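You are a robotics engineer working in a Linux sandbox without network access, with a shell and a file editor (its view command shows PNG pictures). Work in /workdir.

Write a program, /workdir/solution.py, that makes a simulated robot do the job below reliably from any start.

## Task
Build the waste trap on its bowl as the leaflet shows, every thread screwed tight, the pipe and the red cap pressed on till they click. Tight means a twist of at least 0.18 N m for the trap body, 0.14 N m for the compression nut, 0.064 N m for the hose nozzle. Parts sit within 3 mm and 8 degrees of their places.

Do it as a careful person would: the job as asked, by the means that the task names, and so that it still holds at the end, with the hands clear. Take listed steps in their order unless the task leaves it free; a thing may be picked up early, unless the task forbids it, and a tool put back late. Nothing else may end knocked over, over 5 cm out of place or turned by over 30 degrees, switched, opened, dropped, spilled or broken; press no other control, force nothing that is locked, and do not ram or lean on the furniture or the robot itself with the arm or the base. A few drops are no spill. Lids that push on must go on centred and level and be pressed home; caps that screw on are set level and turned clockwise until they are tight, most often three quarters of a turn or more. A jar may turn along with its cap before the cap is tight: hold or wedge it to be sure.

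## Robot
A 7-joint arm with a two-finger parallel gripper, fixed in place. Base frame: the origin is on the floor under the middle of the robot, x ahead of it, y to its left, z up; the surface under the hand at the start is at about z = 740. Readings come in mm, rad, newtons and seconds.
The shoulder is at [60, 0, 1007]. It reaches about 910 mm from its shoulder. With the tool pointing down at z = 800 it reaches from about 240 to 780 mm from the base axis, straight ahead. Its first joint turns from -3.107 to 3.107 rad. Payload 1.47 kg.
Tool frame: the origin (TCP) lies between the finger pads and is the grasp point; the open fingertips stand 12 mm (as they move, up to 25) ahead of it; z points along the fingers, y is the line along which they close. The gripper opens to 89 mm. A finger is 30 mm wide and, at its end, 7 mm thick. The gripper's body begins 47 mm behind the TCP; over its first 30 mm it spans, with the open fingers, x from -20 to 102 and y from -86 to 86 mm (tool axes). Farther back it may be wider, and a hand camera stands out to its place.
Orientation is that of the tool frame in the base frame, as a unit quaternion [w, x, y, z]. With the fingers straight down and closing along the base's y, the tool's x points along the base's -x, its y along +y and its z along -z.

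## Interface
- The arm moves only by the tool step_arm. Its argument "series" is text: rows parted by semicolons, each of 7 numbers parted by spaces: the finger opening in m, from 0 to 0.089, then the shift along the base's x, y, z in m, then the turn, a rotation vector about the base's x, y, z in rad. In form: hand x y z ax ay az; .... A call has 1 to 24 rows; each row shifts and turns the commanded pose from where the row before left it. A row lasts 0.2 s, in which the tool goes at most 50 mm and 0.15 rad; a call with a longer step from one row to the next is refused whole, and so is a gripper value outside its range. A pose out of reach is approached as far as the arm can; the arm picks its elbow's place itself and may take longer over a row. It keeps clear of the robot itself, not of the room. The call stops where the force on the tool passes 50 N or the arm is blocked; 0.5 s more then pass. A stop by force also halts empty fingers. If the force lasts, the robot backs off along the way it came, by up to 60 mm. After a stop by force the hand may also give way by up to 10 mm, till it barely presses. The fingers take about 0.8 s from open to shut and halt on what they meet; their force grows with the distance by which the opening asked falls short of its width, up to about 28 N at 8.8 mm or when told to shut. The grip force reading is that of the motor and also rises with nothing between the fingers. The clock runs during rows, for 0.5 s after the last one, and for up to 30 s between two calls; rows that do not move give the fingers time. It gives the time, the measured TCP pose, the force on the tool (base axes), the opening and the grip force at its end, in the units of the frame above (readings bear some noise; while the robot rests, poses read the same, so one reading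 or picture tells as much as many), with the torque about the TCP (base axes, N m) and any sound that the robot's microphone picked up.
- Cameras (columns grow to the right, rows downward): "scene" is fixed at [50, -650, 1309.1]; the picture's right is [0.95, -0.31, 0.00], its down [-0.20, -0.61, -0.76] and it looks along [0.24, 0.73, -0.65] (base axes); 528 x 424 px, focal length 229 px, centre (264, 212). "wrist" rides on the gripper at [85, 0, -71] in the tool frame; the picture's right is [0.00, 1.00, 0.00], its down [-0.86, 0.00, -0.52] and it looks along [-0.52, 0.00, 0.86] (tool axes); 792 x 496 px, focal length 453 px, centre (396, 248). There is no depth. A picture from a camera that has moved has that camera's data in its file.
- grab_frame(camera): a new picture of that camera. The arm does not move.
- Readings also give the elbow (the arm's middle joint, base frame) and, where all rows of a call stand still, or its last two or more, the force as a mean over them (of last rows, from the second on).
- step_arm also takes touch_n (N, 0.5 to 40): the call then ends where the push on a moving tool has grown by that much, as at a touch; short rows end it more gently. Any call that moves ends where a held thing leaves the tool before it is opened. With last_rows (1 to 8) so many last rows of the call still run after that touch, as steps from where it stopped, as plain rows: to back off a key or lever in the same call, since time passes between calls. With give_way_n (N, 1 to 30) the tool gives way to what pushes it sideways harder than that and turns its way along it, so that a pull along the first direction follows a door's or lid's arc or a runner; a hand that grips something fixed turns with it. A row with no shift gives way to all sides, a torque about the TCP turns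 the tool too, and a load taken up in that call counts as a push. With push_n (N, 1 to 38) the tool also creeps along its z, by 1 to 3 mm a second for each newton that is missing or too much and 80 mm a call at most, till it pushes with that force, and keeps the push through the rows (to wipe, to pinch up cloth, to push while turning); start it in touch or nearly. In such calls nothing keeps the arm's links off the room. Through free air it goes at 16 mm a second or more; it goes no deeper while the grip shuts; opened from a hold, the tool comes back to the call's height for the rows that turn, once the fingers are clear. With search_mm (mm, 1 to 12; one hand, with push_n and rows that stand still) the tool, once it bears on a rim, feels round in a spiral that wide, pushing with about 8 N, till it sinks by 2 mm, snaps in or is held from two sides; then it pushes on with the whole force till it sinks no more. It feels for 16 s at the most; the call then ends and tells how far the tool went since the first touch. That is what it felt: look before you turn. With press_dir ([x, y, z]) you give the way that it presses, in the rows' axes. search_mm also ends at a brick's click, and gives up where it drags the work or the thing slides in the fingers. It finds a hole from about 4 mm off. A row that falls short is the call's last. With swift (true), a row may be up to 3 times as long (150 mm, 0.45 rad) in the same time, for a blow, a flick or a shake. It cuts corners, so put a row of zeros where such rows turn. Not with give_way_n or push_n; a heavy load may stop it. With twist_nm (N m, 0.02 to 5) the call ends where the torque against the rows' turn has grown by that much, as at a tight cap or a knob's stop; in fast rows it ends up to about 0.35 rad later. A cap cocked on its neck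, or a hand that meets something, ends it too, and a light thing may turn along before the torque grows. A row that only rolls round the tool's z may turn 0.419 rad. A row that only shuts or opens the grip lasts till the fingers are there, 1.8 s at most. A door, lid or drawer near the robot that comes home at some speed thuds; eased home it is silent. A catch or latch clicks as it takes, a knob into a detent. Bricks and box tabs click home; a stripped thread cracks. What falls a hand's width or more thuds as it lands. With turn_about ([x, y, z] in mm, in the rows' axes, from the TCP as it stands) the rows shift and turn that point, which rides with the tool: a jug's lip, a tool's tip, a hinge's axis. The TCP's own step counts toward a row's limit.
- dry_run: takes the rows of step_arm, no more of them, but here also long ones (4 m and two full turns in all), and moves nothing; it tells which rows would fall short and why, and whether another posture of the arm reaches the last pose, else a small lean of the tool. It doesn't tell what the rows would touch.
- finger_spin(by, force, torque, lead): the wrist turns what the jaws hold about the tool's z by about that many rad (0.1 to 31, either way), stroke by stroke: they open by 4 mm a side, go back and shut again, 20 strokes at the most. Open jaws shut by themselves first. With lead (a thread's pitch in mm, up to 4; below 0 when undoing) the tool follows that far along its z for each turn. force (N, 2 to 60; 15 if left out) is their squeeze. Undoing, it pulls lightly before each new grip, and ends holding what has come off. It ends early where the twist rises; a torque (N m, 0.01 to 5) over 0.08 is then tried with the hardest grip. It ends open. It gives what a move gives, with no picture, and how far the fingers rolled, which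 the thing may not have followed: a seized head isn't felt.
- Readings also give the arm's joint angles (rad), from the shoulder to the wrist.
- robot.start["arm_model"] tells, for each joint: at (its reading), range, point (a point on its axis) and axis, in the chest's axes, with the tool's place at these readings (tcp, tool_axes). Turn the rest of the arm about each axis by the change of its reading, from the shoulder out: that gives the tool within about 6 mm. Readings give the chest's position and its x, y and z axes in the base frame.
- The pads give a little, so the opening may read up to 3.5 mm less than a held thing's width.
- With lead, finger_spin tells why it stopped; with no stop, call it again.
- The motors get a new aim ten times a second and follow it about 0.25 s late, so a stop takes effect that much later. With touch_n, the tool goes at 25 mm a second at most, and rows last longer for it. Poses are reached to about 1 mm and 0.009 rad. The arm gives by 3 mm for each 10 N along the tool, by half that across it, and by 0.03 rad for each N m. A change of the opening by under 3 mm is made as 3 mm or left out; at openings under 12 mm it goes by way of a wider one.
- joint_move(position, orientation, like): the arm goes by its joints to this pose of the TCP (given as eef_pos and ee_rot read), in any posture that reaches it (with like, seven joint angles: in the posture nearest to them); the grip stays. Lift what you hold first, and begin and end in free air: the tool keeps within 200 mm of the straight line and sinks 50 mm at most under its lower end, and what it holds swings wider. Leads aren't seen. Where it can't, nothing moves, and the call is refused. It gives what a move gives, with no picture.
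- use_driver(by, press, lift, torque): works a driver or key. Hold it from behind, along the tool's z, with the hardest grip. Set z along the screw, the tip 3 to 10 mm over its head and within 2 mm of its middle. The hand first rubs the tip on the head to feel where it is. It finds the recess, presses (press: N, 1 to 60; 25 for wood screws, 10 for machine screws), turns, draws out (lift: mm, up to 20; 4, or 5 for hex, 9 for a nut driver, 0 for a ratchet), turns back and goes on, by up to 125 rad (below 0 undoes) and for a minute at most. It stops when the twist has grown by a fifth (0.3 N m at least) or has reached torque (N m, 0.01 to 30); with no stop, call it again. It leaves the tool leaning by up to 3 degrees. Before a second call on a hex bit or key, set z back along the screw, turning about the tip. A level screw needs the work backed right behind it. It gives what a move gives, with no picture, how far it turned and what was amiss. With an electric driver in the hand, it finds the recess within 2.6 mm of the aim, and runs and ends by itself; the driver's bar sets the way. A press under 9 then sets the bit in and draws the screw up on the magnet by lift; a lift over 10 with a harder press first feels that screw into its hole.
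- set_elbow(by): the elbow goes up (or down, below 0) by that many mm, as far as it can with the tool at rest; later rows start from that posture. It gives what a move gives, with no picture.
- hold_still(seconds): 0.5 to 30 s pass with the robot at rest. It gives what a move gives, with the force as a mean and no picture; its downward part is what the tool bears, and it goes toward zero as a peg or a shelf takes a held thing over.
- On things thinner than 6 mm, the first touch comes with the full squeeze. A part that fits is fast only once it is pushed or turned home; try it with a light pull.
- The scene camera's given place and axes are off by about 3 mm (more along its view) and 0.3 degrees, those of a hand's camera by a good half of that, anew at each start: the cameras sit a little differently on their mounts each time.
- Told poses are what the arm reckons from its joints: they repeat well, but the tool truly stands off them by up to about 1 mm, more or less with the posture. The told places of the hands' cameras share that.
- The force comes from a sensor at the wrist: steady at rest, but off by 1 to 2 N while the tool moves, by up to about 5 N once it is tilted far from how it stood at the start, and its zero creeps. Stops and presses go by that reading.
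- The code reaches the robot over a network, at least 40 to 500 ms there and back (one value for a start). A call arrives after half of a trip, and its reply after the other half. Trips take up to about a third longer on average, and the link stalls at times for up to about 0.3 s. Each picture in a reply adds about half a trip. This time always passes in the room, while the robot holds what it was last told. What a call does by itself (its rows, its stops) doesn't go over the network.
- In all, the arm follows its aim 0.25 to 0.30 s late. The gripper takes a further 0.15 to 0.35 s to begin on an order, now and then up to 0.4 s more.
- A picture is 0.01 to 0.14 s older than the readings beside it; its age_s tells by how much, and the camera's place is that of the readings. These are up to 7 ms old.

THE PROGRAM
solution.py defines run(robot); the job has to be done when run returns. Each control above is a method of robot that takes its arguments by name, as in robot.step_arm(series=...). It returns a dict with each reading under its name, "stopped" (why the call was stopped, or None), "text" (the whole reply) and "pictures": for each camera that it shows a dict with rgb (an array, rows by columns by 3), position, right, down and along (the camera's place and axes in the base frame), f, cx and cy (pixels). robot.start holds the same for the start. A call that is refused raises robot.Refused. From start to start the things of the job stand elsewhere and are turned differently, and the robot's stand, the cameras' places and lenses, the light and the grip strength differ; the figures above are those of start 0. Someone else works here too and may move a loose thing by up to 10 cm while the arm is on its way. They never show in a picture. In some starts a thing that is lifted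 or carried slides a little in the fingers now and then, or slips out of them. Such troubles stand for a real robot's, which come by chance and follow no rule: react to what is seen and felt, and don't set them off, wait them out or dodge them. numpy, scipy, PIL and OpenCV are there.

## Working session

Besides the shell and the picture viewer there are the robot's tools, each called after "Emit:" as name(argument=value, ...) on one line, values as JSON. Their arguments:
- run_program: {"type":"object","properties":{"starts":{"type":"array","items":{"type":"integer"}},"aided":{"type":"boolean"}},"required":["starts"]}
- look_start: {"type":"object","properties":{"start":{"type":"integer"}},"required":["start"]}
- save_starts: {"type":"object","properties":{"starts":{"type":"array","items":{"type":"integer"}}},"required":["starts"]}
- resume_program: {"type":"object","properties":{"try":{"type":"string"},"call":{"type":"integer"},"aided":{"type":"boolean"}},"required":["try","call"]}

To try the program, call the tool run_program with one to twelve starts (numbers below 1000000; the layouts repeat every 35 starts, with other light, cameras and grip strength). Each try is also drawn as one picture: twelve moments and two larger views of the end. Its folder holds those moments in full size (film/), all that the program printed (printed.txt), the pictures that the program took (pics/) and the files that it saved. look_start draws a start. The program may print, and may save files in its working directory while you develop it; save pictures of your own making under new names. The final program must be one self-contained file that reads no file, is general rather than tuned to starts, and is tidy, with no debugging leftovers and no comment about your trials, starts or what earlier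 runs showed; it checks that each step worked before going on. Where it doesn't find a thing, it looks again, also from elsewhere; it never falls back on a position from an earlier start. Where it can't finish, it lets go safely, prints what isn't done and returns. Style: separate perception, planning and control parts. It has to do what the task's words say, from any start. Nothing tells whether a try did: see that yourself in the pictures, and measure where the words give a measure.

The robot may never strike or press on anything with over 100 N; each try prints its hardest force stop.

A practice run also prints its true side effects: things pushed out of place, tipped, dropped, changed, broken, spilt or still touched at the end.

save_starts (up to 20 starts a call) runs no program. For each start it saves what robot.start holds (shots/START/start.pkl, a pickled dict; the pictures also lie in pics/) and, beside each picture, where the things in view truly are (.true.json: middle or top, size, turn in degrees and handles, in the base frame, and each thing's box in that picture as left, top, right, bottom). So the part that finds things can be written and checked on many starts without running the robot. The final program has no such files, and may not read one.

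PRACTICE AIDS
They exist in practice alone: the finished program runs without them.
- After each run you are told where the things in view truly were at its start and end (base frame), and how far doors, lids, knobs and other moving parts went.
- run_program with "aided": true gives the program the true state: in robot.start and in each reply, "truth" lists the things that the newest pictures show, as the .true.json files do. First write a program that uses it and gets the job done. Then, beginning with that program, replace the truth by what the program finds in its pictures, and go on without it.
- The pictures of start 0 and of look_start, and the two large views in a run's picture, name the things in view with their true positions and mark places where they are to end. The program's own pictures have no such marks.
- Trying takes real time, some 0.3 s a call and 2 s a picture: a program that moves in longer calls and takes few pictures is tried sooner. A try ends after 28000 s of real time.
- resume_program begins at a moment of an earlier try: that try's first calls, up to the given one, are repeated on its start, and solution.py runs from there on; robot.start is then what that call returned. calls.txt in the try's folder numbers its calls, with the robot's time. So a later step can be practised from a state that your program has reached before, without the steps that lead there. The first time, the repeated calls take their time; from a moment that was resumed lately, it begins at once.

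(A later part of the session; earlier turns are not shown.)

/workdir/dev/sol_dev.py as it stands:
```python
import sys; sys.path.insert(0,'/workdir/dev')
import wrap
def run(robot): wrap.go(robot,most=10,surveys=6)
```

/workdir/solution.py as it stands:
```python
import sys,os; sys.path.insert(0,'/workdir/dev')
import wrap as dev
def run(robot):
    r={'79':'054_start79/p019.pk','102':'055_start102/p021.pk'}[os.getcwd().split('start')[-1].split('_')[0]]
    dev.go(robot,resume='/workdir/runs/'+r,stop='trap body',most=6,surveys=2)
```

```bash
cd /workdir; cp dev/sol_dev.py solution.py; grep -E "^==|^#" runs/059_start79/log.txt | grep -v "track_stand\|joint" | cut -c1-210 | head -120
```

```text
== ======== sealing ring call 97 cpu 1
== inspect(sealing ring) #97 t=0
#98 step_1  p=[274.8 316.2 906.2] tl=8.9 j7=1.17 F=[0.2 0.3 0.3] T=[-0.05, 0.03, 0.0] w=88.7/89 ff=0.1 
#100 step_1  p=[295.5 354.9 904.9] tl=10.9 j7=0.00 F=[ 0.2 -0.  -0.1] T=[0.01, 0.04, 0.0] w=88.7/89 ff=0.0 
#103 step_1  p=[274.9 315.7 906.3] tl=9.0 j7=1.18 F=[0.2 0.1 0.1] T=[-0.02, 0.04, 0.0] w=88.7/89 ff=0.2 
==   read_on_trap() -> S(<[281.4 331.1 794.7] t17.1 y1.3> o0.48 s0.42 m0.70) mid[281.9 330.7 796.6] true@0:[282.0, 330.0, 797.0] t19 y-90.0 z[782.0, 811.0]
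== inspect -> <[281.4 331.1 794.7] t17.1 y1.3> 
== press_home(sealing ring) #104 t=178
#105 step_1  p=[274.9 315.8 906.3] tl=9.0 j7=1.18 F=[0.2 0.1 0.1] T=[-0.01, 0.03, 0.0] w=52.0/52 ff=0.1 
#107 step_1  p=[280.9 332.5 842. ] tl=0.0 j7=0.20 F=[0.2 0.2 0.2] T=[-0.03, 0.04, 0.01] w=52.0/52 ff=0.0 
#109 step_9 {'touch_n': 4} p=[280.3 332.5 816.8] tl=0.0 j7=0.20 F=[ 0.1 -0.4  0.3] T=[0.07, 0.02, 0.01] w=52.0/52 ff=0.1 
#110 step_11 {'touch_n': 2} p=[280.6 333.  814.1] tl=0.0 j7=0.20 F=[-0.1 -0.1  0.6] T=[0.0, 0.02, 0.0] w=52.0/52 ff=0.1 ['stopped in row 6: the force on the tool changed by as much as was aske']
#111 step_8 {'touch_n': 2} p=[280.5 333.  814.1] tl=0.0 j7=0.20 F=[-0.2  0.   0.6] T=[-0.05, 0.02, -0.01] w=52.0/52 ff=0.2 ['stopped in row 3: the force on the tool changed by as much as was aske']
==     touch_down() -> 1.95 
#112 step_2  p=[280.6 333.  814. ] tl=0.0 j7=0.20 F=[-0.1 -0.1  0.4] T=[-0.02, 0.05, 0.0] w=52.0/52 ff=0.1 
#113 step_1  p=[280.5 333.2 813.7] tl=0.1 j7=0.21 F=[-1.  -1.   3.6] T=[-0.09, -0.03, -0.04] w=52.0/52 ff=0.6 
#114 step_1  p=[280.6 332.6 813.3] tl=0.5 j7=0.21 F=[2.1 1.6 4.3] T=[-0.04, -0.1, 0.06] w=52.4/52 ff=0.8 
#115 step_1  p=[281.3 332.  812.9] tl=0.7 j7=0.21 F=[2.6 0.7 6.4] T=[-0.08, -0.16, 0.05] w=52.7/52 ff=1.9 
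#116 step_1  p=[281.8 331.7 812.2] tl=0.6 j7=0.21 F=[3.8 1.  8.7] T=[-0.08, -0.27, 0.07] w=53.0/52 ff=3.7 
#117 step_1  p=[282.  331.4 811.7] tl=0.7 j7=0.21 F=[ 3.1  1.  11.4] T=[-0.07, -0.27, 0.03] w=54.1/52 ff=5.2 
#118 step_1  p=[282.3 331.1 811.5] tl=0.3 j7=0.19 F=[ 2.4  1.  12.7] T=[-0.09, -0.24, 0.04] w=54.4/52 ff=6.3 
#119 step_2  p=[281.5 331.9 812.4] tl=0.3 j7=0.21 F=[-1.4  0.5  1.7] T=[-0.02, -0.01, -0.02] w=52.4/52 ff=0.1 
==     press() -> 12.3 
#120 step_3  p=[281.6 330.7 822.5] tl=0.1 j7=0.20 F=[-1.6  1.1 -1.5] T=[0.03, 0.01, 0.01] w=52.4/52 ff=0.6 
#121 step_1  p=[282.3 331.2 841.6] tl=0.1 j7=0.20 F=[ 0.3 -0.1  0.3] T=[0.01, 0.07, 0.01] w=52.0/52 ff=0.0 
==   thumb(sealing ring 12 [ 0.6 -0.8  0. ]) -> [12.3 0.249] 
== inspect(sealing ring) #121 t=202
#122 step_1  p=[282.3 331.  841.5] tl=0.1 j7=0.20 F=[0.1 0.1 0.1] T=[-0.03, 0.02, 0.01] w=88.7/89 ff=0.1 
#124 step_1  p=[294.9 354.9 903.8] tl=10.8 j7=0.00 F=[-0.1  0.   0. ] T=[0.01, 0.0, 0.0] w=88.7/89 ff=0.1 
#127 step_1  p=[275.1 315.6 905.7] tl=8.9 j7=1.18 F=[ 0.1 -0.1  0. ] T=[0.01, 0.01, 0.01] w=88.7/89 ff=0.1 
==   read_on_trap() -> S(<[281.6 331.3 794.8] t17.1 y1.4> o0.47 s0.41 m0.64) mid[282.1 330.8 796.7] true@0:[282.0, 330.0, 797.0] t19 y-91.0 z[782.0, 811.0]
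== inspect -> <[281.6 331.3 794.8] t17.1 y1.4> 
== recover() #128 t=210
#129 step_3  p=[273.8 314.3 918.2] tl=9.1 j7=1.18 F=[ 0.  -0.3  0.1] T=[0.04, 0.02, 0.01] w=88.7/89 ff=0.0 
#130 step_2  p=[271.8 310.2 945.5] tl=9.1 j7=1.18 F=[-0.1  0.2  0.4] T=[-0.03, 0.0, 0.0] w=88.7/89 ff=0.0 
== inspect(sealing ring) #130 t=215
#133 step_1  p=[295.2 354.5 904.4] tl=10.7 j7=0.00 F=[ 0.1 -0.2  0.2] T=[0.03, 0.03, 0.01] w=88.7/89 ff=0.0 
#136 step_1  p=[275.3 315.4 905.8] tl=9.1 j7=1.17 F=[0.1 0.  0.2] T=[-0.01, 0.03, 0.01] w=88.7/89 ff=0.1 
==   read_on_trap() -> S(<[281.8 331.1 794.8] t17.6 y1.3> o0.47 s0.41 m0.67) mid[282.3 330.6 796.7] true@0:[282.0, 330.0, 797.0] t19 y-91.0 z[782.0, 811.0]
== inspect -> <[281.8 331.1 794.8] t17.6 y1.3> 
== press_home(sealing ring) #137 t=223
#138 step_1  p=[275.3 315.4 905.8] tl=9.1 j7=1.17 F=[0.1 0.  0.1] T=[-0.01, 0.02, 0.02] w=52.0/52 ff=0.0 
#140 step_1  p=[280.7 332.1 842.2] tl=0.2 j7=0.20 F=[ 0.1 -0.1 -0.1] T=[0.0, 0.03, 0.01] w=52.0/52 ff=0.0 
#142 step_9 {'touch_n': 4} p=[280.6 333.  817. ] tl=0.2 j7=0.20 F=[ 0.4 -0.3  0.1] T=[0.04, 0.07, 0.01] w=52.0/52 ff=0.1 
#143 step_11 {'touch_n': 2} p=[280.7 333.2 814.2] tl=0.3 j7=0.20 F=[ 0.2 -0.1  0.6] T=[-0.02, 0.06, 0.0] w=52.0/52 ff=0.3 ['stopped in row 5: the force on the tool changed by as much as was aske']
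#144 step_8 {'touch_n': 2} p=[280.7 333.2 814.2] tl=0.3 j7=0.20 F=[ 0.3 -0.1  0.4] T=[-0.03, 0.06, 0.0] w=52.0/52 ff=0.3 ['stopped in row 2: the force on the tool changed by as much as was aske']
==     touch_down() -> 2 
#145 step_2  p=[280.7 333.3 814.3] tl=0.3 j7=0.20 F=[ 0.3 -0.2  0.4] T=[-0.01, 0.07, 0.0] w=52.0/52 ff=0.0 
#146 step_1  p=[280.6 333.4 813.9] tl=0.1 j7=0.20 F=[-0.9 -0.9  3.6] T=[-0.07, 0.0, -0.04] w=52.0/52 ff=0.4 
#147 step_1  p=[280.8 333.  813.6] tl=0.3 j7=0.20 F=[2.  1.5 4.2] T=[-0.03, -0.1, 0.07] w=52.4/52 ff=0.7 
#148 step_1  p=[281.2 332.1 812.7] tl=0.5 j7=0.20 F=[2.6 0.9 6.3] T=[-0.06, -0.18, 0.06] w=52.7/52 ff=1.4 
#149 step_1  p=[281.8 331.8 812.1] tl=0.7 j7=0.21 F=[4.5 1.7 8. ] T=[-0.1, -0.23, 0.08] w=52.7/52 ff=2.6 
#150 step_1  p=[281.8 331.3 810.5] tl=0.6 j7=0.20 F=[3.8 2.7 9.8] T=[-0.17, -0.17, 0.06] w=54.1/52 ff=4.3 
#151 step_1  p=[282.1 331.3 810.2] tl=0.2 j7=0.20 F=[ 3.3  1.9 11.4] T=[-0.21, -0.21, 0.05] w=54.4/52 ff=5.3 
#152 step_1  p=[282.1 331.2 810.1] tl=0.2 j7=0.20 F=[ 3.3  1.7 12. ] T=[-0.23, -0.18, 0.03] w=54.4/52 ff=5.2 
#153 step_1  p=[282.2 331.  809.7] tl=0.3 j7=0.20 F=[ 0.8  0.7 14.1] T=[-0.27, -0.21, -0.01] w=55.1/52 ff=7.7 
#154 step_2  p=[281.5 331.6 811.3] tl=0.2 j7=0.20 F=[-3.  -0.3  4.4] T=[-0.11, 0.05, -0.03] w=52.7/52 ff=2.5 
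==     press() -> 13.7 
#155 step_4  p=[282.  331.4 817.6] tl=0.1 j7=0.20 F=[-1.5  1.2 -0.5] T=[-0.03, 0.07, 0.01] w=52.0/52 ff=1.4 ['stopped in row 4: the held thing left the tool; the commanded pose is ']
#156 step_1  p=[281.6 330.9 835.3] tl=0.3 j7=0.20 F=[ 0.2  0.  -0.2] T=[0.01, 0.04, 0.01] w=52.0/52 ff=0.2 
==   thumb(sealing ring 12 [ 0.6 -0.8  0. ]) -> [13.7 -0.903] 
== inspect(sealing ring) #156 t=249
#157 step_1  p=[281.6 330.9 835.2] tl=0.3 j7=0.20 F=[ 0.3 -0.  -0.2] T=[0.0, 0.06, 0.01] w=88.7/89 ff=0.2 
#159 step_1  p=[295.6 354.6 903.9] tl=10.9 j7=0.00 F=[ 0.1 -0.2 -0. ] T=[0.03, 0.03, 0.0] w=88.7/89 ff=0.1 
#162 step_1  p=[275.3 315.9 905.6] tl=9.0 j7=1.19 F=[0.2 0.2 0.1] T=[-0.02, 0.05, 0.01] w=88.7/89 ff=0.1 
==   read_on_trap() -> S(<[281.9 331.9 794.5] t18.4 y-1.9> o0.50 s0.51 m0.84) mid[282.6 331.7 796.3] true@0:[282.0, 331.0, 796.0] t18 y-90.0 z[783.0, 810.0]
== inspect -> <[281.9 331.9 794.5] t18.4 y-1.9> 
== recover() #163 t=256
#164 step_3  p=[273.5 314.2 917.5] tl=9.0 j7=1.19 F=[0.1 0.  0.2] T=[0.0, 0.03, 0.01] w=88.7/89 ff=0.0 
#165 step_2  p=[271.4 310.4 945.1] tl=9.0 j7=1.18 F=[0.3 0.1 0. ] T=[-0.01, 0.05, 0.01] w=88.7/89 ff=0.0 
== inspect(sealing ring) #165 t=261
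#168 step_1  p=[295.4 354.8 904.4] tl=11.1 j7=0.00 F=[ 0.2 -0.1  0.1] T=[0.02, 0.04, 0.0] w=88.7/89 ff=0.0 
#171 step_1  p=[275.  315.8 906.2] tl=8.9 j7=1.18 F=[ 0.2  0.2 -0.1] T=[-0.02, 0.05, 0.01] w=88.7/89 ff=0.1 
==   read_on_trap() -> S(<[281.9 331.9 794.4] t18.5 y-1.9> o0.50 s0.50 m0.84) mid[282.6 331.7 796.3] true@0:[282.0, 331.0, 796.0] t18 y-90.0 z[783.0, 810.0]
== inspect -> <[281.9 331.9 794.4] t18.5 y-1.9> 
== press_home(sealing ring) #172 t=269
#173 step_1  p=[275.1 315.8 906.2] tl=8.9 j7=1.18 F=[ 0.2  0.3 -0.1] T=[-0.03, 0.04, 0.0] w=52.0/52 ff=0.0 
#175 step_1  p=[280.5 332.5 841.9] tl=0.2 j7=-0.32 F=[ 0.2 -0.2  0. ] T=[0.03, 0.04, 0.0] w=52.0/52 ff=0.1 
#177 step_9 {'touch_n': 4} p=[280.8 332.5 817.6] tl=0.2 j7=-0.33 F=[ 0.3 -0.1  0.3] T=[0.03, 0.05, 0.0] w=52.0/52 ff=0.0 
#178 step_12 {'touch_n': 2} p=[280.9 332.3 812.9] tl=0.1 j7=-0.33 F=[ 0.4 -0.3  0.1] T=[0.05, 0.06, 0.0] w=52.0/52 ff=0.1 ['stopped in row 8: the force on the tool changed by as much as was aske']
==     touch_down() -> 0.391 
#179 step_4  p=[280.8 332.4 824.9] tl=0.0 j7=-0.32 F=[0.3 0.  0. ] T=[0.0, 0.05, 0.0] w=52.0/52 ff=0.0 
#180 step_1  p=[280.3 331.7 842.2] tl=0.2 j7=-0.32 F=[0.1 0.2 0.1] T=[-0.02, 0.02, 0.0] w=52.0/52 ff=0.1 
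==   thumb(sealing ring 12 [ 0.9 -0.3  0. ]) -> [0 0.391] 
== inspect(sealing ring) #180 t=285
#181 step_1  p=[280.6 331.8 842.5] tl=0.2 j7=-0.32 F=[ 0.2  0.  -0.1] T=[0.02, 0.05, 0.0] w=88.7/89 ff=0.0 
#183 step_1  p=[295.  354.7 904. ] tl=11.0 j7=0.00 F=[ 0.2 -0.2  0. ] T=[0.05, 0.03, 0.0] w=88.7/89 ff=0.1 
#186 step_1  p=[275.2 315.2 905.6] tl=9.0 j7=1.18 F=[ 0.2 -0.1  0.1] T=[0.01, 0.05, 0.01] w=88.7/89 ff=0.1 
==   read_on_trap() -> S(<[281.7 332.1 794.7] t17.6 y-1.6> o0.49 s0.53 m0.86) mid[282.4 331.9 796.6] true@0:[282.0, 331.0, 796.0] t18 y-90.0 z[783.0, 809.0]
== inspect -> <[281.7 332.1 794.7] t17.6 y-1.6> 
== recover() #187 t=293
#188 step_3  p=[274.2 313.9 917.8] tl=9.1 j7=1.18 F=[ 0.3  0.  -0.2] T=[0.01, 0.06, 0.0] w=88.7/89 ff=0.1 
#189 step_2  p=[271.6 309.8 945.9] tl=9.1 j7=1.17 F=[ 0.3  0.1 -0.1] T=[0.0, 0.05, 0.0] w=88.7/89 ff=0.0 
== inspect(sealing ring) #189 t=298
#192 step_1  p=[295.2 354.5 904.4] tl=11.0 j7=0.01 F=[ 0.4 -0.1  0.4] T=[0.04, 0.08, -0.01] w=88.7/89 ff=0.0 
#195 step_1  p=[274.9 315.6 906. ] tl=9.0 j7=1.18 F=[0.1 0.1 0.1] T=[-0.01, 0.03, 0.01] w=88.7/89 ff=0.1 
==   read_on_trap() -> S(<[281.7 332.  794.5] t17.7 y-1.7> o0.48 s0.53 m0.85) mid[282.4 331.8 796.4] true@0:[282.0, 331.0, 796.0] t18 y-90.0 z[783.0, 809.0]
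== inspect -> <[281.7 332.  794.5] t17.7 y-1.7> 
== press_home(sealing ring) #196 t=306
#197 step_1  p=[274.9 315.5 905.9] tl=8.9 j7=1.18 F=[0.1 0.1 0.1] T=[-0.02, 0.03, 0.01] w=52.0/52 ff=0.0 
#199 step_1  p=[280.8 332.6 842.5] tl=0.1 j7=-0.32 F=[ 0.1 -0.1  0.4] T=[0.0, 0.0, 0.0] w=52.0/52 ff=0.0 
#201 step_9 {'touch_n': 4} p=[280.3 332.5 817.3] tl=0.2 j7=-0.32 F=[0.2 0.1 0.3] T=[0.0, 0.03, 0.01] w=52.0/52 ff=0.0 
#202 step_12 {'touch_n': 2} p=[280.4 332.6 812.9] tl=0.1 j7=-0.33 F=[0.2 0.  0.1] T=[0.0, 0.03, 0.01] w=52.0/52 ff=0.1 ['stopped in row 7: the force on the tool changed by as much as was aske']
==     touch_down() -> 0.325 
#203 step_4  p=[280.5 332.4 825.1] tl=0.1 j7=-0.32 F=[ 0.2 -0.2 -0.1] T=[0.03, 0.03, 0.0] w=52.0/52 ff=0.0 
#204 step_1  p=[280.6 332.3 842.5] tl=0.1 j7=-0.32 F=[0.6 0.1 0.1] T=[0.0, 0.09, 0.0] w=52.0/52 ff=0.2 
==   thumb(sealing ring 12 [ 0.9 -0.3  0. ]) -> [0 0.325] 
== inspect(sealing ring) #204 t=321
#205 step_1  p=[280.6 332.3 842.6] tl=0.1 j7=-0.32 F=[ 0.5 -0.1  0.1] T=[0.02, 0.07, 0.0] w=88.7/89 ff=0.1 
#207 step_1  p=[295.  354.7 903.9] tl=10.9 j7=-0.01 F=[0.3 0.1 0. ] T=[0.0, 0.04, 0.0] w=88.7/89 ff=0.1 
#210 step_1  p=[275.  315.6 905.5] tl=9.1 j7=1.19 F=[0.3 0.  0.1] T=[-0.01, 0.04, 0.01] w=88.7/89 ff=0.0 
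==   read_on_trap() -> S(<[281.7 332.3 794.8] t17.6 y-1.6> o0.47 s0.55 m0.87) mid[282.4 332.1 796.6] true@0:[282.0, 331.0, 796.0] t18 y-90.0 z[783.0, 809.0]
== inspect -> <[281.7 332.3 794.8] t17.6 y-1.6> 
== recover() #211 t=329
#212 step_3  p=[274.4 314.4 918.5] tl=9.2 j7=1.18 F=[ 0.3 -0.2  0.2] T=[0.02, 0.06, 0.0] w=88.7/89 ff=0.0 
#213 step_2  p=[271.4 310.5 945.7] tl=9.2 j7=1.18 F=[0.2 0.  0. ] T=[0.01, 0.05, 0.01] w=88.7/89 ff=0.2 
== inspect(sealing ring) #213 t=334
#216 step_1  p=[295.3 355.  904.5] tl=10.9 j7=0.00 F=[ 0.4 -0.1  0.1] T=[0.02, 0.06, -0.01] w=88.7/89 ff=0.0 
#219 step_1  p=[275.  315.2 906.5] tl=9.0 j7=1.17 F=[0.4 0.1 0.1] T=[-0.02, 0.07, 0.01] w=88.7/89 ff=0.1 
==   read_on_trap() -> S(<[281.6 332.1 794.5] t17.5 y-1.6> o0.48 s0.54 m0.86) mid[282.3 331.9 796.3] true@0:[282.0, 331.0, 796.0] t18 y-90.0 z[783.0, 809.0]
```

```bash
cd /workdir; grep -E "^==" runs/060_start102/log.txt | grep -v "track_stand\|joint" | cut -c1-210 | head -70
```

```text
== ======== sealing ring call 90 cpu 0
== inspect(sealing ring) #90 t=0
==   read_on_trap() -> S(<[381.6 395.2 793. ] t17.9 y-0.1> o0.74 s0.40 m0.90) mid[382.3 395.2 794.9] true@0:[381.0, 395.0, 796.0] t14 y13.0 z[785.0, 806.0]
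== inspect -> <[381.6 395.2 793. ] t17.9 y-0.1> 
== press_home(sealing ring) #97 t=191
==     touch_down() -> -0.233 
==   thumb(sealing ring 12 [ 1. -0.  0.]) -> [0 -0.233] 
== inspect(sealing ring) #105 t=208
==   read_on_trap() -> S(<[381.6 395.2 792.9] t17.8 y-0.3> o0.74 s0.39 m0.89) mid[382.4 395.2 794.7] true@0:[381.0, 395.0, 796.0] t14 y14.0 z[785.0, 806.0]
== inspect -> <[381.6 395.2 792.9] t17.8 y-0.3> 
== recover() #112 t=217
== inspect(sealing ring) #114 t=222
==   read_on_trap() -> S(<[381.4 395.1 792.8] t18.8 y-0.5> o0.73 s0.39 m0.89) mid[382.2 395.  794.7] true@0:[381.0, 395.0, 796.0] t14 y14.0 z[785.0, 806.0]
== inspect -> <[381.4 395.1 792.8] t18.8 y-0.5> 
== press_home(sealing ring) #121 t=232
==     touch_down() -> -0.0912 
==   thumb(sealing ring 12 [ 1.  -0.1  0. ]) -> [0 -0.0912] 
== inspect(sealing ring) #129 t=249
==   read_on_trap() -> S(<[381.7 395.4 793.1] t18.3 y-0.5> o0.71 s0.39 m0.86) mid[382.5 395.3 795. ] true@0:[381.0, 395.0, 796.0] t14 y14.0 z[785.0, 806.0]
== inspect -> <[381.7 395.4 793.1] t18.3 y-0.5> 
== recover() #136 t=257
== inspect(sealing ring) #138 t=263
==   read_on_trap() -> S(<[381.6 395.  792.8] t19.1 y-0.6> o0.71 s0.38 m0.86) mid[382.4 395.  794.7] true@0:[381.0, 395.0, 796.0] t14 y14.0 z[785.0, 806.0]
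== inspect -> <[381.6 395.  792.8] t19.1 y-0.6> 
== press_home(sealing ring) #145 t=272
==     touch_down() -> 9.17 
==     press() -> 13.3 
==   thumb(sealing ring 12 [ 1.  -0.1  0. ]) -> [13.3 -2.03] 
== inspect(sealing ring) #168 t=306
==   read_on_trap() -> S(<[380.8 395.3 783.7] t3.3 y-64.3> o0.57 s0.37 m0.67) mid[381.  395.1 785.7] true@0:[380.0, 395.0, 788.0] t0 y19.0 z[786.0, 790.0]
== inspect -> <[380.8 395.3 783.7] t3.3 y-64.3> 
== END t=319 cpu=16
```

```bash
cd /workdir; ls dev/src; wc -l dev/src/*; cat solution.py; cat dev/src/15_kit*
```

```text
00_head.py
10_shapes.py
15_kit.py
20_vision.py
24_layout.py
26_parts.py
28_world.py
30_chain.py
40_plan.py
50_control.py
60_job.py
   135 dev/src/00_head.py
   223 dev/src/10_shapes.py
    81 dev/src/15_kit.py
   218 dev/src/20_vision.py
   105 dev/src/24_layout.py
   315 dev/src/26_parts.py
   192 dev/src/28_world.py
    91 dev/src/30_chain.py
   562 dev/src/40_plan.py
   357 dev/src/50_control.py
   413 dev/src/60_job.py
  2692 total
import sys; sys.path.insert(0,'/workdir/dev')
import wrap
def run(robot): wrap.go(robot,most=10,surveys=6)


def fingertip(opening):
    """How far the fingertips stand ahead of the TCP."""
    return np.sqrt(55 ** 2 - (opening / 2 - 9.2) ** 2) - 29.8


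@functools.lru_cache(maxsize=None)
def fingers(opening):
    """Both fingers in the tool frame: pads, the ribs behind them, and knuckles."""
    tip, pieces = fingertip(opening), []
    for side in (-1, 1):
        for half_width, ys, zs in ((15, (0, 7), (-36, 0)), (9, (7, 14), (-45, -10)), (13, (3, 29), (-62, -33))):
            pieces.append(Block((-half_width, half_width), side * (opening / 2 + np.array(ys)), tip + np.array(zs)))
    return Shape(*pieces)


CAMERA = Pose([85, 0, -71], pitched(deg(-31.11)) @ yawed(deg(90)))      # in the tool frame, as designed
PALM = Shape(Block((-20, 20), (-86, 86), (-95, -47)), Block((-38, 38), (-52, 52), (-165, -77)),
             Block((-47, 47), (-14, 14), (-28, 2), CAMERA), Block((20, 95), (-25, 25), (-135, -85)),
             Lathe([(0, -280), (48, -280), (48, -165), (0, -165)]))


# ======================================================================================
# The kit
# ======================================================================================

class Paint(enum.IntEnum):
    CLOTH, WOOD, GREY, GREEN, BLUE, RED, BROWN, BLACK = range(8)


@dataclass(eq=False)
class Part:
    name: str
    shape: Shape
    paint: Paint
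    seat: Pose                  # its place in the finished trap, in the stand's frame
    mouth: float                # how far over its seat it first meets the trap
    ring: bool = False          # it is thin and flat, and waits on a peg
    keyed: bool = False         # it has a side branch, so its turn about its axis matters
    lead_in: float = 0.0        # how far short of its mark it should come tight, since tightening what goes on it turns it on
    laid: float = np.pi / 2     # the tilt at which to lay it on its side, so that it stays there
    aslant: bool = False        # it may be set on the trap with the hand at a slant, and finished from above
    clicks: bool = False        # it is a push fit
    grip: tuple = None          # to hold it across: radius of the band, and the fingertips' height on it
    wall: tuple = None          # to hold a ring by its wall: inner and outer radius
    lean: float = 0.0           # how far the hand leans to get under that wall while the ring is on its peg
    thread: float = 0.0         # how far it sinks while it is screwed on
    twist: float = 0.0          # the twist at which it counts as tight (N m)
    firm: float = 0.0           # the twist that takes it to the end of its thread, so that it stays tight
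    thumb: tuple = None         # to press it down with the fingertips: their opening, and their height on it
    snags: tuple = ()           # how it may catch on the trap: tilted so far, so far aside and so far over its seat

    def by_wall(self, width):
        """Whether fingers that are so far apart hold it by its wall."""
        return self.ring and width < self.wall[0]


BRANCH = 66.0       # from the pipe's axis to its spigot's
THREAD_ANGLE = 6 * np.pi        # how far each thread turns till it is tight
PEG = 26.0          # height of the rings on their pegs
BOSS = 2.0          # how far a peg stands up inside its ring

SEAL = Part('sealing ring', SEALING_RING, Paint.BLACK, Pose([0, 0, 46]), 15,
            ring=True, wall=(24.4, 28.9), lean=deg(22), thumb=(52, SEALING_RING.height),
            snags=((deg(16), 1, 8.5), (deg(52), 13.5, 4)))
TRAP = Part('trap body', BODY, Paint.GREY, Pose([0, 0, 50], yawed(deg(90))), 11,
            keyed=True, lead_in=deg(2), grip=(24.8, 56), thread=9, twist=0.18, firm=0.32)
WASHER = Part('compression washer', BLUE_WASHER, Paint.BLUE, Pose([0, 0, 116.2]), 3.8,
              ring=True, wall=(20, 22.7), thumb=(40, BLUE_WASHER.height))
LOCKNUT = Part('compression nut', NUT, Paint.GREY, Pose([0, 0, 109]), 11,
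               grip=(28.3, 3), thread=9, twist=0.14, firm=0.3)
INLET = Part('inlet pipe', PIPE, Paint.GREY, Pose([0, 0, 90], yawed(deg(180))), 37,
             keyed=True, aslant=True, clicks=True, grip=(27.3, 77), thumb=(15, 80))
SPOUT = Part('hose nozzle', NOZZLE, Paint.GREY, Pose([-BRANCH, 0, 151]), 11,
             laid=deg(100), aslant=True, grip=(14.3, 3), thread=7, twist=0.064, firm=0.18)
PLUG = Part('red cap', CAP, Paint.RED, Pose([-BRANCH, 0, 175]), 10,
            laid=deg(102), aslant=True, clicks=True, grip=(11.8, 2), thumb=(0, CAP.height))
GASKET = Part('flat washer', FLAT_WASHER, Paint.BROWN, Pose([0, 0, 170]), 10,
              ring=True, grip=(22.9, -0.3), wall=(18.3, 22.9), thumb=(15, FLAT_WASHER.height))
PARTS = (SEAL, TRAP, WASHER, LOCKNUT, INLET, SPOUT, PLUG, GASKET)       # in the leaflet's order
```

```bash
cd /workdir; cat dev/src/60_job*
```

```text
# ======================================================================================
# The job
# ======================================================================================

class Scout:
    """Takes the camera to things, and keeps the world up to date with what it shows."""

    MOST_SURVEYS = 8
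    NEAR, FAR = 250, 430        # distances to look from

    def __init__(self, hand):
        self.hand, self.arm, self.planner, self.world = hand, hand.arm, hand.planner, hand.world
        self.surveys = 0

    def survey(self):
        """Looks the whole table over."""
        if self.surveys == self.MOST_SURVEYS:
            raise Setback('it is nowhere on the table')
        world, pictures, tools = self.world, [], self.planner.sweep(self.surveys % 2)
        self.surveys += 1
        self.arm.set_opening(89)
        for tool, q, reached in zip(tools, *self.planner.chain.solve(tools)):
            if reached:
                if pictures or world.stand is None:
                    self.arm.go_by_joints(tool, q)
                else:
                    self.hand.travel(tool, q)
                pictures.append(self.hand.picture())
        if not world.read_layout(pictures, self.arm.width):
            raise Setback("the bowl's stand is not to be seen")
        world.read_parts(pictures, [part for part in PARTS if part not in world.built])

    def look_at(self, target, distance, but=None):
        """Two pictures of a point, from well apart."""
        pictures = []
        for tool, q in self.planner.views(target, distance, but, self.hand.grasp is not None):
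            self.hand.travel(tool, q)
            pictures.append(self.hand.picture(past_load=True))
        return pictures

    def find_stand(self):
        """Finds the stand after it has been moved."""
        for distance in (370, 430, 490):
            pictures = self.look_at(self.world.stand.p + 40 * UP, distance)
            if pictures and self.world.read_stand(pictures):
                return
        raise Setback("the bowl's stand is not to be seen")

    def locate(self, part):
        """Finds a part from close by: on the trap if it left the hand there, else on the table."""
        world = self.world
        if part not in world.perched and part in world.left and flat_distance(world.left[part].p, world.seat(part).p) < 45:
            world.perched[part] = Pose(world.home(part).p, yawed(world.left[part].yaw - world.stand.yaw))
        pose = self.inspect(part) if part in world.perched else None
        return self.find_loose(part) if pose is None else pose

    def find_loose(self, part):
        """Looks for a part where it was, then round there, then all over the table."""
        world, distance, surveys = self.world, self.NEAR, self.surveys
        self.arm.set_opening(89)
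        target = self.last_place(part)
        for _ in range(8):
            if target is None:
                if self.surveys > surveys + 1:
                    break
                self.survey()
                target, distance = self.last_place(part) if part in world.loose else None, self.NEAR
                continue
            pictures = self.look_at(target, distance, part)
            if world.stand_has_moved(pictures):
                self.find_stand()
            world.read_parts(pictures, world.moved_parts(pictures, part))
            sighting = search(part, pictures, world)
            if sighting:
                world.loose[part] = sighting.pose
                if distance == self.NEAR and flat_distance(self.last_place(part), target) < 60:
                    world.left.pop(part, None)
                    return sighting.pose
                target, distance = self.last_place(part), self.NEAR
            else:
                world.loose.pop(part, None)
                self.planner.failed.extend(picture.tool for picture in pictures)
                target, distance = (target if distance == self.NEAR else None), self.FAR
        if part in world.left:
            world.perched[part] = world.home(part)      # it may yet have caught on the trap
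        raise Setback('it is not to be seen')

    def last_place(self, part):
        if part in self.world.loose:
            return self.world.loose[part].apply(part.shape.middle)
        if part in self.world.left:
            return np.array([*self.world.left[part].apply(part.shape.middle)[:2], TABLE + 2 * SLAB])
        return None

    def confirm(self, part):
        """Looks at a part once more from the standoff."""
        pose = self.world.recheck(part, self.hand.picture())
        if pose is None:
            self.planner.failed.append(self.arm.pose)
            raise Setback('it is no longer where it was')
        return pose

    def measure_hold(self, picture):
        grasp = self.hand.grasp
        grasp.hold = read_hold(grasp.part, grasp.hold, self.arm.pose, picture)

    def inspect(self, part):
        """The pose of the part that was put on the trap, or None if it isn't there."""
        world = self.world
        self.arm.set_opening(89)
        for _ in range(2):
            pictures = self.look_at(world.seat(part).apply(part.shape.middle), 210, part)
            if pictures and world.track_stand(pictures, [(part.shape, world.stand @ world.perched[part])]):
                world.read_yaws(pictures)
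                sighting = world.read_on_trap(part, (world.stand @ world.perched.pop(part)).yaw, pictures)
                if sighting:
                    world.perched[part] = world.stand.inverse() @ sighting.pose
                return sighting and sighting.pose
            self.find_stand()
        raise Setback('the trap could not be measured')

    def sight_trap(self, part):
        """Measures the trap, with a part on it, from where the hand is."""
        picture = self.hand.picture()
        if not self.world.track_stand([picture], [(part.shape, self.world.stand @ self.world.perched[part])]):
            raise Setback('the trap has been moved')
        return picture


class Job:
    """Builds the trap, part by part."""

    TRIES = 10              # for each part
    CLICK_FORCE = 46.0      # a push fit goes home under less than this
    THUMB_FORCE = 12.0      # to press down what has no click to pass

    def __init__(self, robot):
        self.arm, self.world = Arm(robot), World()
        self.planner = Planner(Chain(robot.start), self.world)
        self.hand = Hand(self.arm, self.planner)
        self.scout = Scout(self.hand)
        self.clicks = 0         # how many clicks had been heard when the part at hand was picked up
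        self.doubts = 0         # how often it has been taken home and yet not seen to sit right

    def run(self):
        for part in PARTS:
            if not self.fit(part):
                break
        self.stand_clear()
        left = [part.name for part in PARTS if part not in self.world.built]
        print('Not done: ' + ', '.join(left) + '.' if left else 'The trap is built.')

    def fit(self, part):
        """Gets a part home. After a setback it goes on from how things then stand."""
        self.planner.failed.clear()
        self.doubts = 0
        for _ in range(self.TRIES):
            try:
                self.bring(part)
                self.finish(part)
                return True
            except Setback as setback:
                print(f'{part.name}: {setback}')
                self.recover()
        return False

    def recover(self):
        """Backs off, and sets down what the hand still holds."""
        hand, planner = self.hand, self.planner
        if self.world.stand is None:
            return
        try:
            if hand.grasp and hand.grasp.part in self.world.perched:
                hand.let_go()
            hand.back_off()
            if hand.grasp:
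                part, pose = hand.grasp.part, hand.held
                turns = [resting_turn(hand.grasp, tilts) for tilts in ([0], [part.laid, -part.laid], [np.pi])][part is INLET:]
                rests = (planner.resting_place(hand.grasp, R, planner.spots(part, pose.p)) for R in [*turns, pose.R])
                rest = next((rest for rest in rests if rest is not None), None)
                if rest is not None:
                    self.put_down(rest)
        except Setback as setback:
            print(setback)

    def stand_clear(self):
        """Leaves the hand empty and well over everything."""
        arm, hand = self.arm, self.hand
        if self.world.stand is None:
            return
        try:
            if hand.grasp:
                hand.touch_down(arm.aim.shifted(-10 * UP), 3, arm.pose.p[2] - TABLE)
                hand.let_go()
            q = self.planner.raised(arm.q, self.world.top() + 80, arm.opening, None)
            if q is not None:
                hand.go_over(self.planner.chain.forward(q)[0][0], q)
        except Setback as setback:
            print(setback)

    # ---- from the table to the trap

    def bring(self, part):
        """Gets a part onto the trap, after turning it or fetching it nearer if need be."""
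        for _ in range(4):
            if self.hand.grasp:
                break
            pose = self.scout.locate(part)
            if self.world.entered(part, pose):
                self.world.loose.pop(part, None)
                self.world.perched[part] = self.world.stand.inverse() @ pose
                return
            self.world.loose[part] = pose
            transfer = self.planner.transfer(part, pose, self.arm.q)
            if transfer is None:
                self.shove(part)
                continue
            self.pick(transfer.grasp)
            if transfer.rest is not None:
                self.put_down(transfer.rest)
        if self.hand.grasp is None:
            raise Setback('it does not come to lie as it should')
        self.set_on()

    def shove(self, part):
        """Slides a part that can't be gripped where it lies to a better place."""
        pose = self.world.loose[part]
        self.planner.failed.clear()
        stroke = self.planner.shove(part, pose, self.arm.q)
        if stroke is None:
            raise Setback('there is no way to grip it')
        tool, shift = stroke
        self.arm.set_opening(0)
        self.hand.travel(tool.backed(STANDOFF))
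        self.hand.shove(tool, shift)
        self.world.loose[part] = pose.shifted(shift)

    def pick(self, grasp):
        part, hand = grasp.part, self.hand
        self.arm.set_opening(grasp.opening)
        hand.travel(grasp.tool(self.world.loose[part]).backed(STANDOFF))
        hand.close_on(grasp, self.planner.above_floor(grasp, self.scout.confirm(part)))
        hand.lift()
        self.clicks = self.arm.clicks
        self.scout.measure_hold(hand.picture())

    def put_down(self, rest):
        hand = self.hand
        hand.travel(hand.grasp.tool(rest).shifted(30 * UP))
        self.scout.measure_hold(hand.picture())
        hand.set_down(rest)

    def hover(self):
        """Holds the part over its seat, and measures both. Gives the pose that it would have on the seat."""
        hand, world, grasp = self.hand, self.world, self.hand.grasp
        part = grasp.part
        for _ in range(5):
            pose = self.planner.over_seat(grasp)
            if pose is None:
                raise Setback('the trap is out of reach in this grasp')
            hand.travel(grasp.tool(pose).shifted((part.mouth + HOVER) * UP))
            picture, pose = hand.picture(), world.stand.inverse() @ pose
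            self.scout.measure_hold(picture)
            held = hand.held
            if not world.track_stand([picture], [(part.shape, held)]):
                self.scout.find_stand()
            elif flat_distance(held.p, (world.stand @ pose).p) < 5 and held.tilt < deg(5):
                return world.stand @ pose
        raise Setback('the trap could not be measured')

    def lower(self, seat):
        """Lowers the held part onto the trap. Gives whether it has met the trap as it should."""
        hand, grasp, part = self.hand, self.hand.grasp, self.hand.grasp.part
        if part.clicks or part.aslant and not hand.upright:
            tool = grasp.tool(seat.shifted((4 if part is INLET else max(part.thread - 2, 0)) * UP))
            entry = grasp.tool(seat.shifted(part.mouth * UP))
            if hand.touch_down(entry, 3, entry.p[2] - tool.p[2]) is not None:
                hand.press(15 if part is INLET else 6, tool.p[2] + 2)
            return self.world.entered(part, hand.held) and not self.world.stand_has_moved([hand.picture()])
        entry, dip = seat.shifted(part.mouth * UP), 0.0
        if grasp.by_wall:       # its far side dips, and the more so if a leaning hand's outer finger would meet the trap first
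            dip = deg(4) + 0.6 * max(angle_between(grasp.hold.axis, -UP) - part.lean, 0) * (part is not SEAL)
            entry = entry.turned(turn(dip * unit(np.cross(grasp.tool(entry).p - entry.p, UP))), entry.p)
        over = hand.touch_down(grasp.tool(entry), 1.5 if part.ring else 3, 7)
        return over is not None and over < (2 + 15 * dip if grasp.by_wall else 3 if part.ring else 1.5)

    def set_on(self):
        """Puts the held part on the trap, as far as this grasp takes it."""
        arm, hand, world, part = self.arm, self.hand, self.world, self.hand.grasp.part
        for _ in range(3):
            seat, height = self.hover(), arm.aim.p[2]
            if self.lower(seat):
                pose = world.stand.inverse() @ hand.held
                if part.ring:
                    hand.let_go()
                if not (part.ring and hand.grasp):
                    world.perched[part] = pose
                    return
            arm.shift((height - arm.aim.p[2]) * UP, 4)
        raise Setback('it does not go on')

    # ---- home

    def finish(self, part):
        """Takes the part that sits on the trap home, and checks the result."""
        world = self.world
        (self.screw_home if part.thread else self.press_home)(part)
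        world.perched[part] = world.home(part)
        seen = self.scout.inspect(part)
        if seen is None:
            raise Setback('it is not on the trap')
        miss = world.seat(part).inverse() @ seen
        slack = 2.5 if self.doubts < 3 else 4.0     # what stays so after being taken home again and again is the camera's error
        if np.hypot(*miss.p[:2]) > slack or not -5 < miss.p[2] < slack or miss.tilt > deg(2.4 * slack):
            self.doubts += 1
            raise Setback('it does not sit as it should')
        if part.keyed and abs(miss.yaw - part.lead_in) > deg(4.5 if part.thread else 7):
            if part.thread:
                self.planner.overrun -= np.clip(miss.yaw - part.lead_in, -deg(6), deg(6)) / 2
                self.regrasp(part)
                self.hand.unscrew()
            raise Setback('it does not face as it should')
        del world.perched[part]
        world.built[part] = world.home(part) @ Pose(R=yawed(miss.yaw * part.keyed))

    def regrasp(self, part, roll=0.0):
        """Takes the part that sits on the trap from straight above, with room for a roll."""
        arm, hand, world, (radius, height) = self.arm, self.hand, self.world, part.grip
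        hand.let_go()
        opening, pose = 2 * radius + Hand.REGRIP, Pose(world.perched[part].p, yawed(world.perched[part].yaw))
        tool = self.planner.from_above(part, opening, world.stand @ pose, height, roll)
        if tool is None:
            raise Setback('the trap is out of reach')
        arm.set_opening(opening)
        hand.travel(tool.backed(STANDOFF))
        grasp = Grasp(part, tool.inverse() @ world.stand @ pose, 2 * radius, opening)
        picture = self.scout.sight_trap(part)
        seen = refine(part.shape, world.stand @ pose, [picture], SEATED, (7, 5, 3, 2, 1.5))[0]
        hand.close_on(grasp, Pose(seen.p, yawed(seen.yaw if part.keyed else (world.stand @ pose).yaw)))

    def screw_home(self, part):
        """Screws a part tight. One that has only just been set on has all its thread to go; else its height tells."""
        arm, hand, world = self.arm, self.hand, self.world
        height = min(world.perched[part].p[2] - world.home(part).p[2], part.thread)
        free = THREAD_ANGLE - 0.45 if hand.grasp else THREAD_ANGLE * max(height - 1.5, 0) / part.thread
        if hand.grasp is None or not hand.upright:
            self.regrasp(part)
        hand.press(3, arm.pose.p[2] - 4)
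        if not hand.screw(free):
            raise Setback('it did not come tight')
        hand.let_go()

    def face(self, part):
        """Turns a part that sits loosely on the trap to its mark. It springs back a little when it is let go."""
        hand, world = self.hand, self.world
        for _ in range(4):
            seen = self.scout.inspect(part)
            if seen is None or not world.entered(part, seen):
                raise Setback('it is not on the trap')
            roll = wrap(seen.yaw - world.seat(part).yaw)
            if abs(roll) < deg(2):
                return
            self.regrasp(part, roll)
            hand.turn_by(wrap(hand.held.yaw - world.seat(part).yaw) + np.sign(roll) * deg(1.5), 0.1, hand.held.p, 0, twist_nm=0.5)
            world.perched[part] = world.stand.inverse() @ hand.held
            hand.let_go()
        if abs(roll) > deg(5):
            raise Setback('it does not turn')

    def press_home(self, part):
        """Presses a part down: a push fit till it clicks, and a ring till it lies flat."""
        arm = self.arm
        self.hand.let_go()
        if part.keyed and arm.clicks == self.clicks:
            self.face(part)
        if part.clicks:
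            wanted = self.CLICK_FORCE if arm.clicks == self.clicks else self.THUMB_FORCE
            force, _ = self.thumb(part, wanted)
            if arm.clicks == self.clicks and force < wanted - 2:
                raise Setback('it did not click')
            return
        pose = self.world.stand @ self.world.perched[part]
        high_side = bearing(pose.axis if pose.tilt > deg(8) else arm.pose.R[:, 1])
        if not any(self.thumb(part, self.THUMB_FORCE, across)[1] < 2 for across in heading(high_side + deg([0, 90, 45, 135]))):
            raise Setback('it does not go down')

    def thumb(self, part, force, across=None):
        """Presses the part on the trap down with the fingertips, unless it is felt to lie flat already.

        Gives the force, and how far over its seat it then is.
        """
        arm, hand, world = self.arm, self.hand, self.world
        planned, (opening, height) = world.seat(part), part.thumb
        tool = self.planner.from_above(part, opening, planned, height, across=across)
        if tool is None:
            raise Setback('the trap is out of reach')
        arm.set_opening(opening)
        hand.travel(tool.backed(30))
        self.scout.sight_trap(part)
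        tool = tool.shifted(world.seat(part).p - planned.p)
        over = hand.touch_down(tool, 2, 6)
        if over is None or part.clicks and over > 0.6 * part.mouth:
            raise Setback('the fingers did not meet it where they should')
        force = hand.press(force, tool.p[2] - 10, till_click=part.clicks) if part.clicks or over > 1 else 0
        over = arm.pose.p[2] - tool.p[2]
        hand.withdraw(30)
        return force, over


def run(robot):
    Job(robot).run()
```

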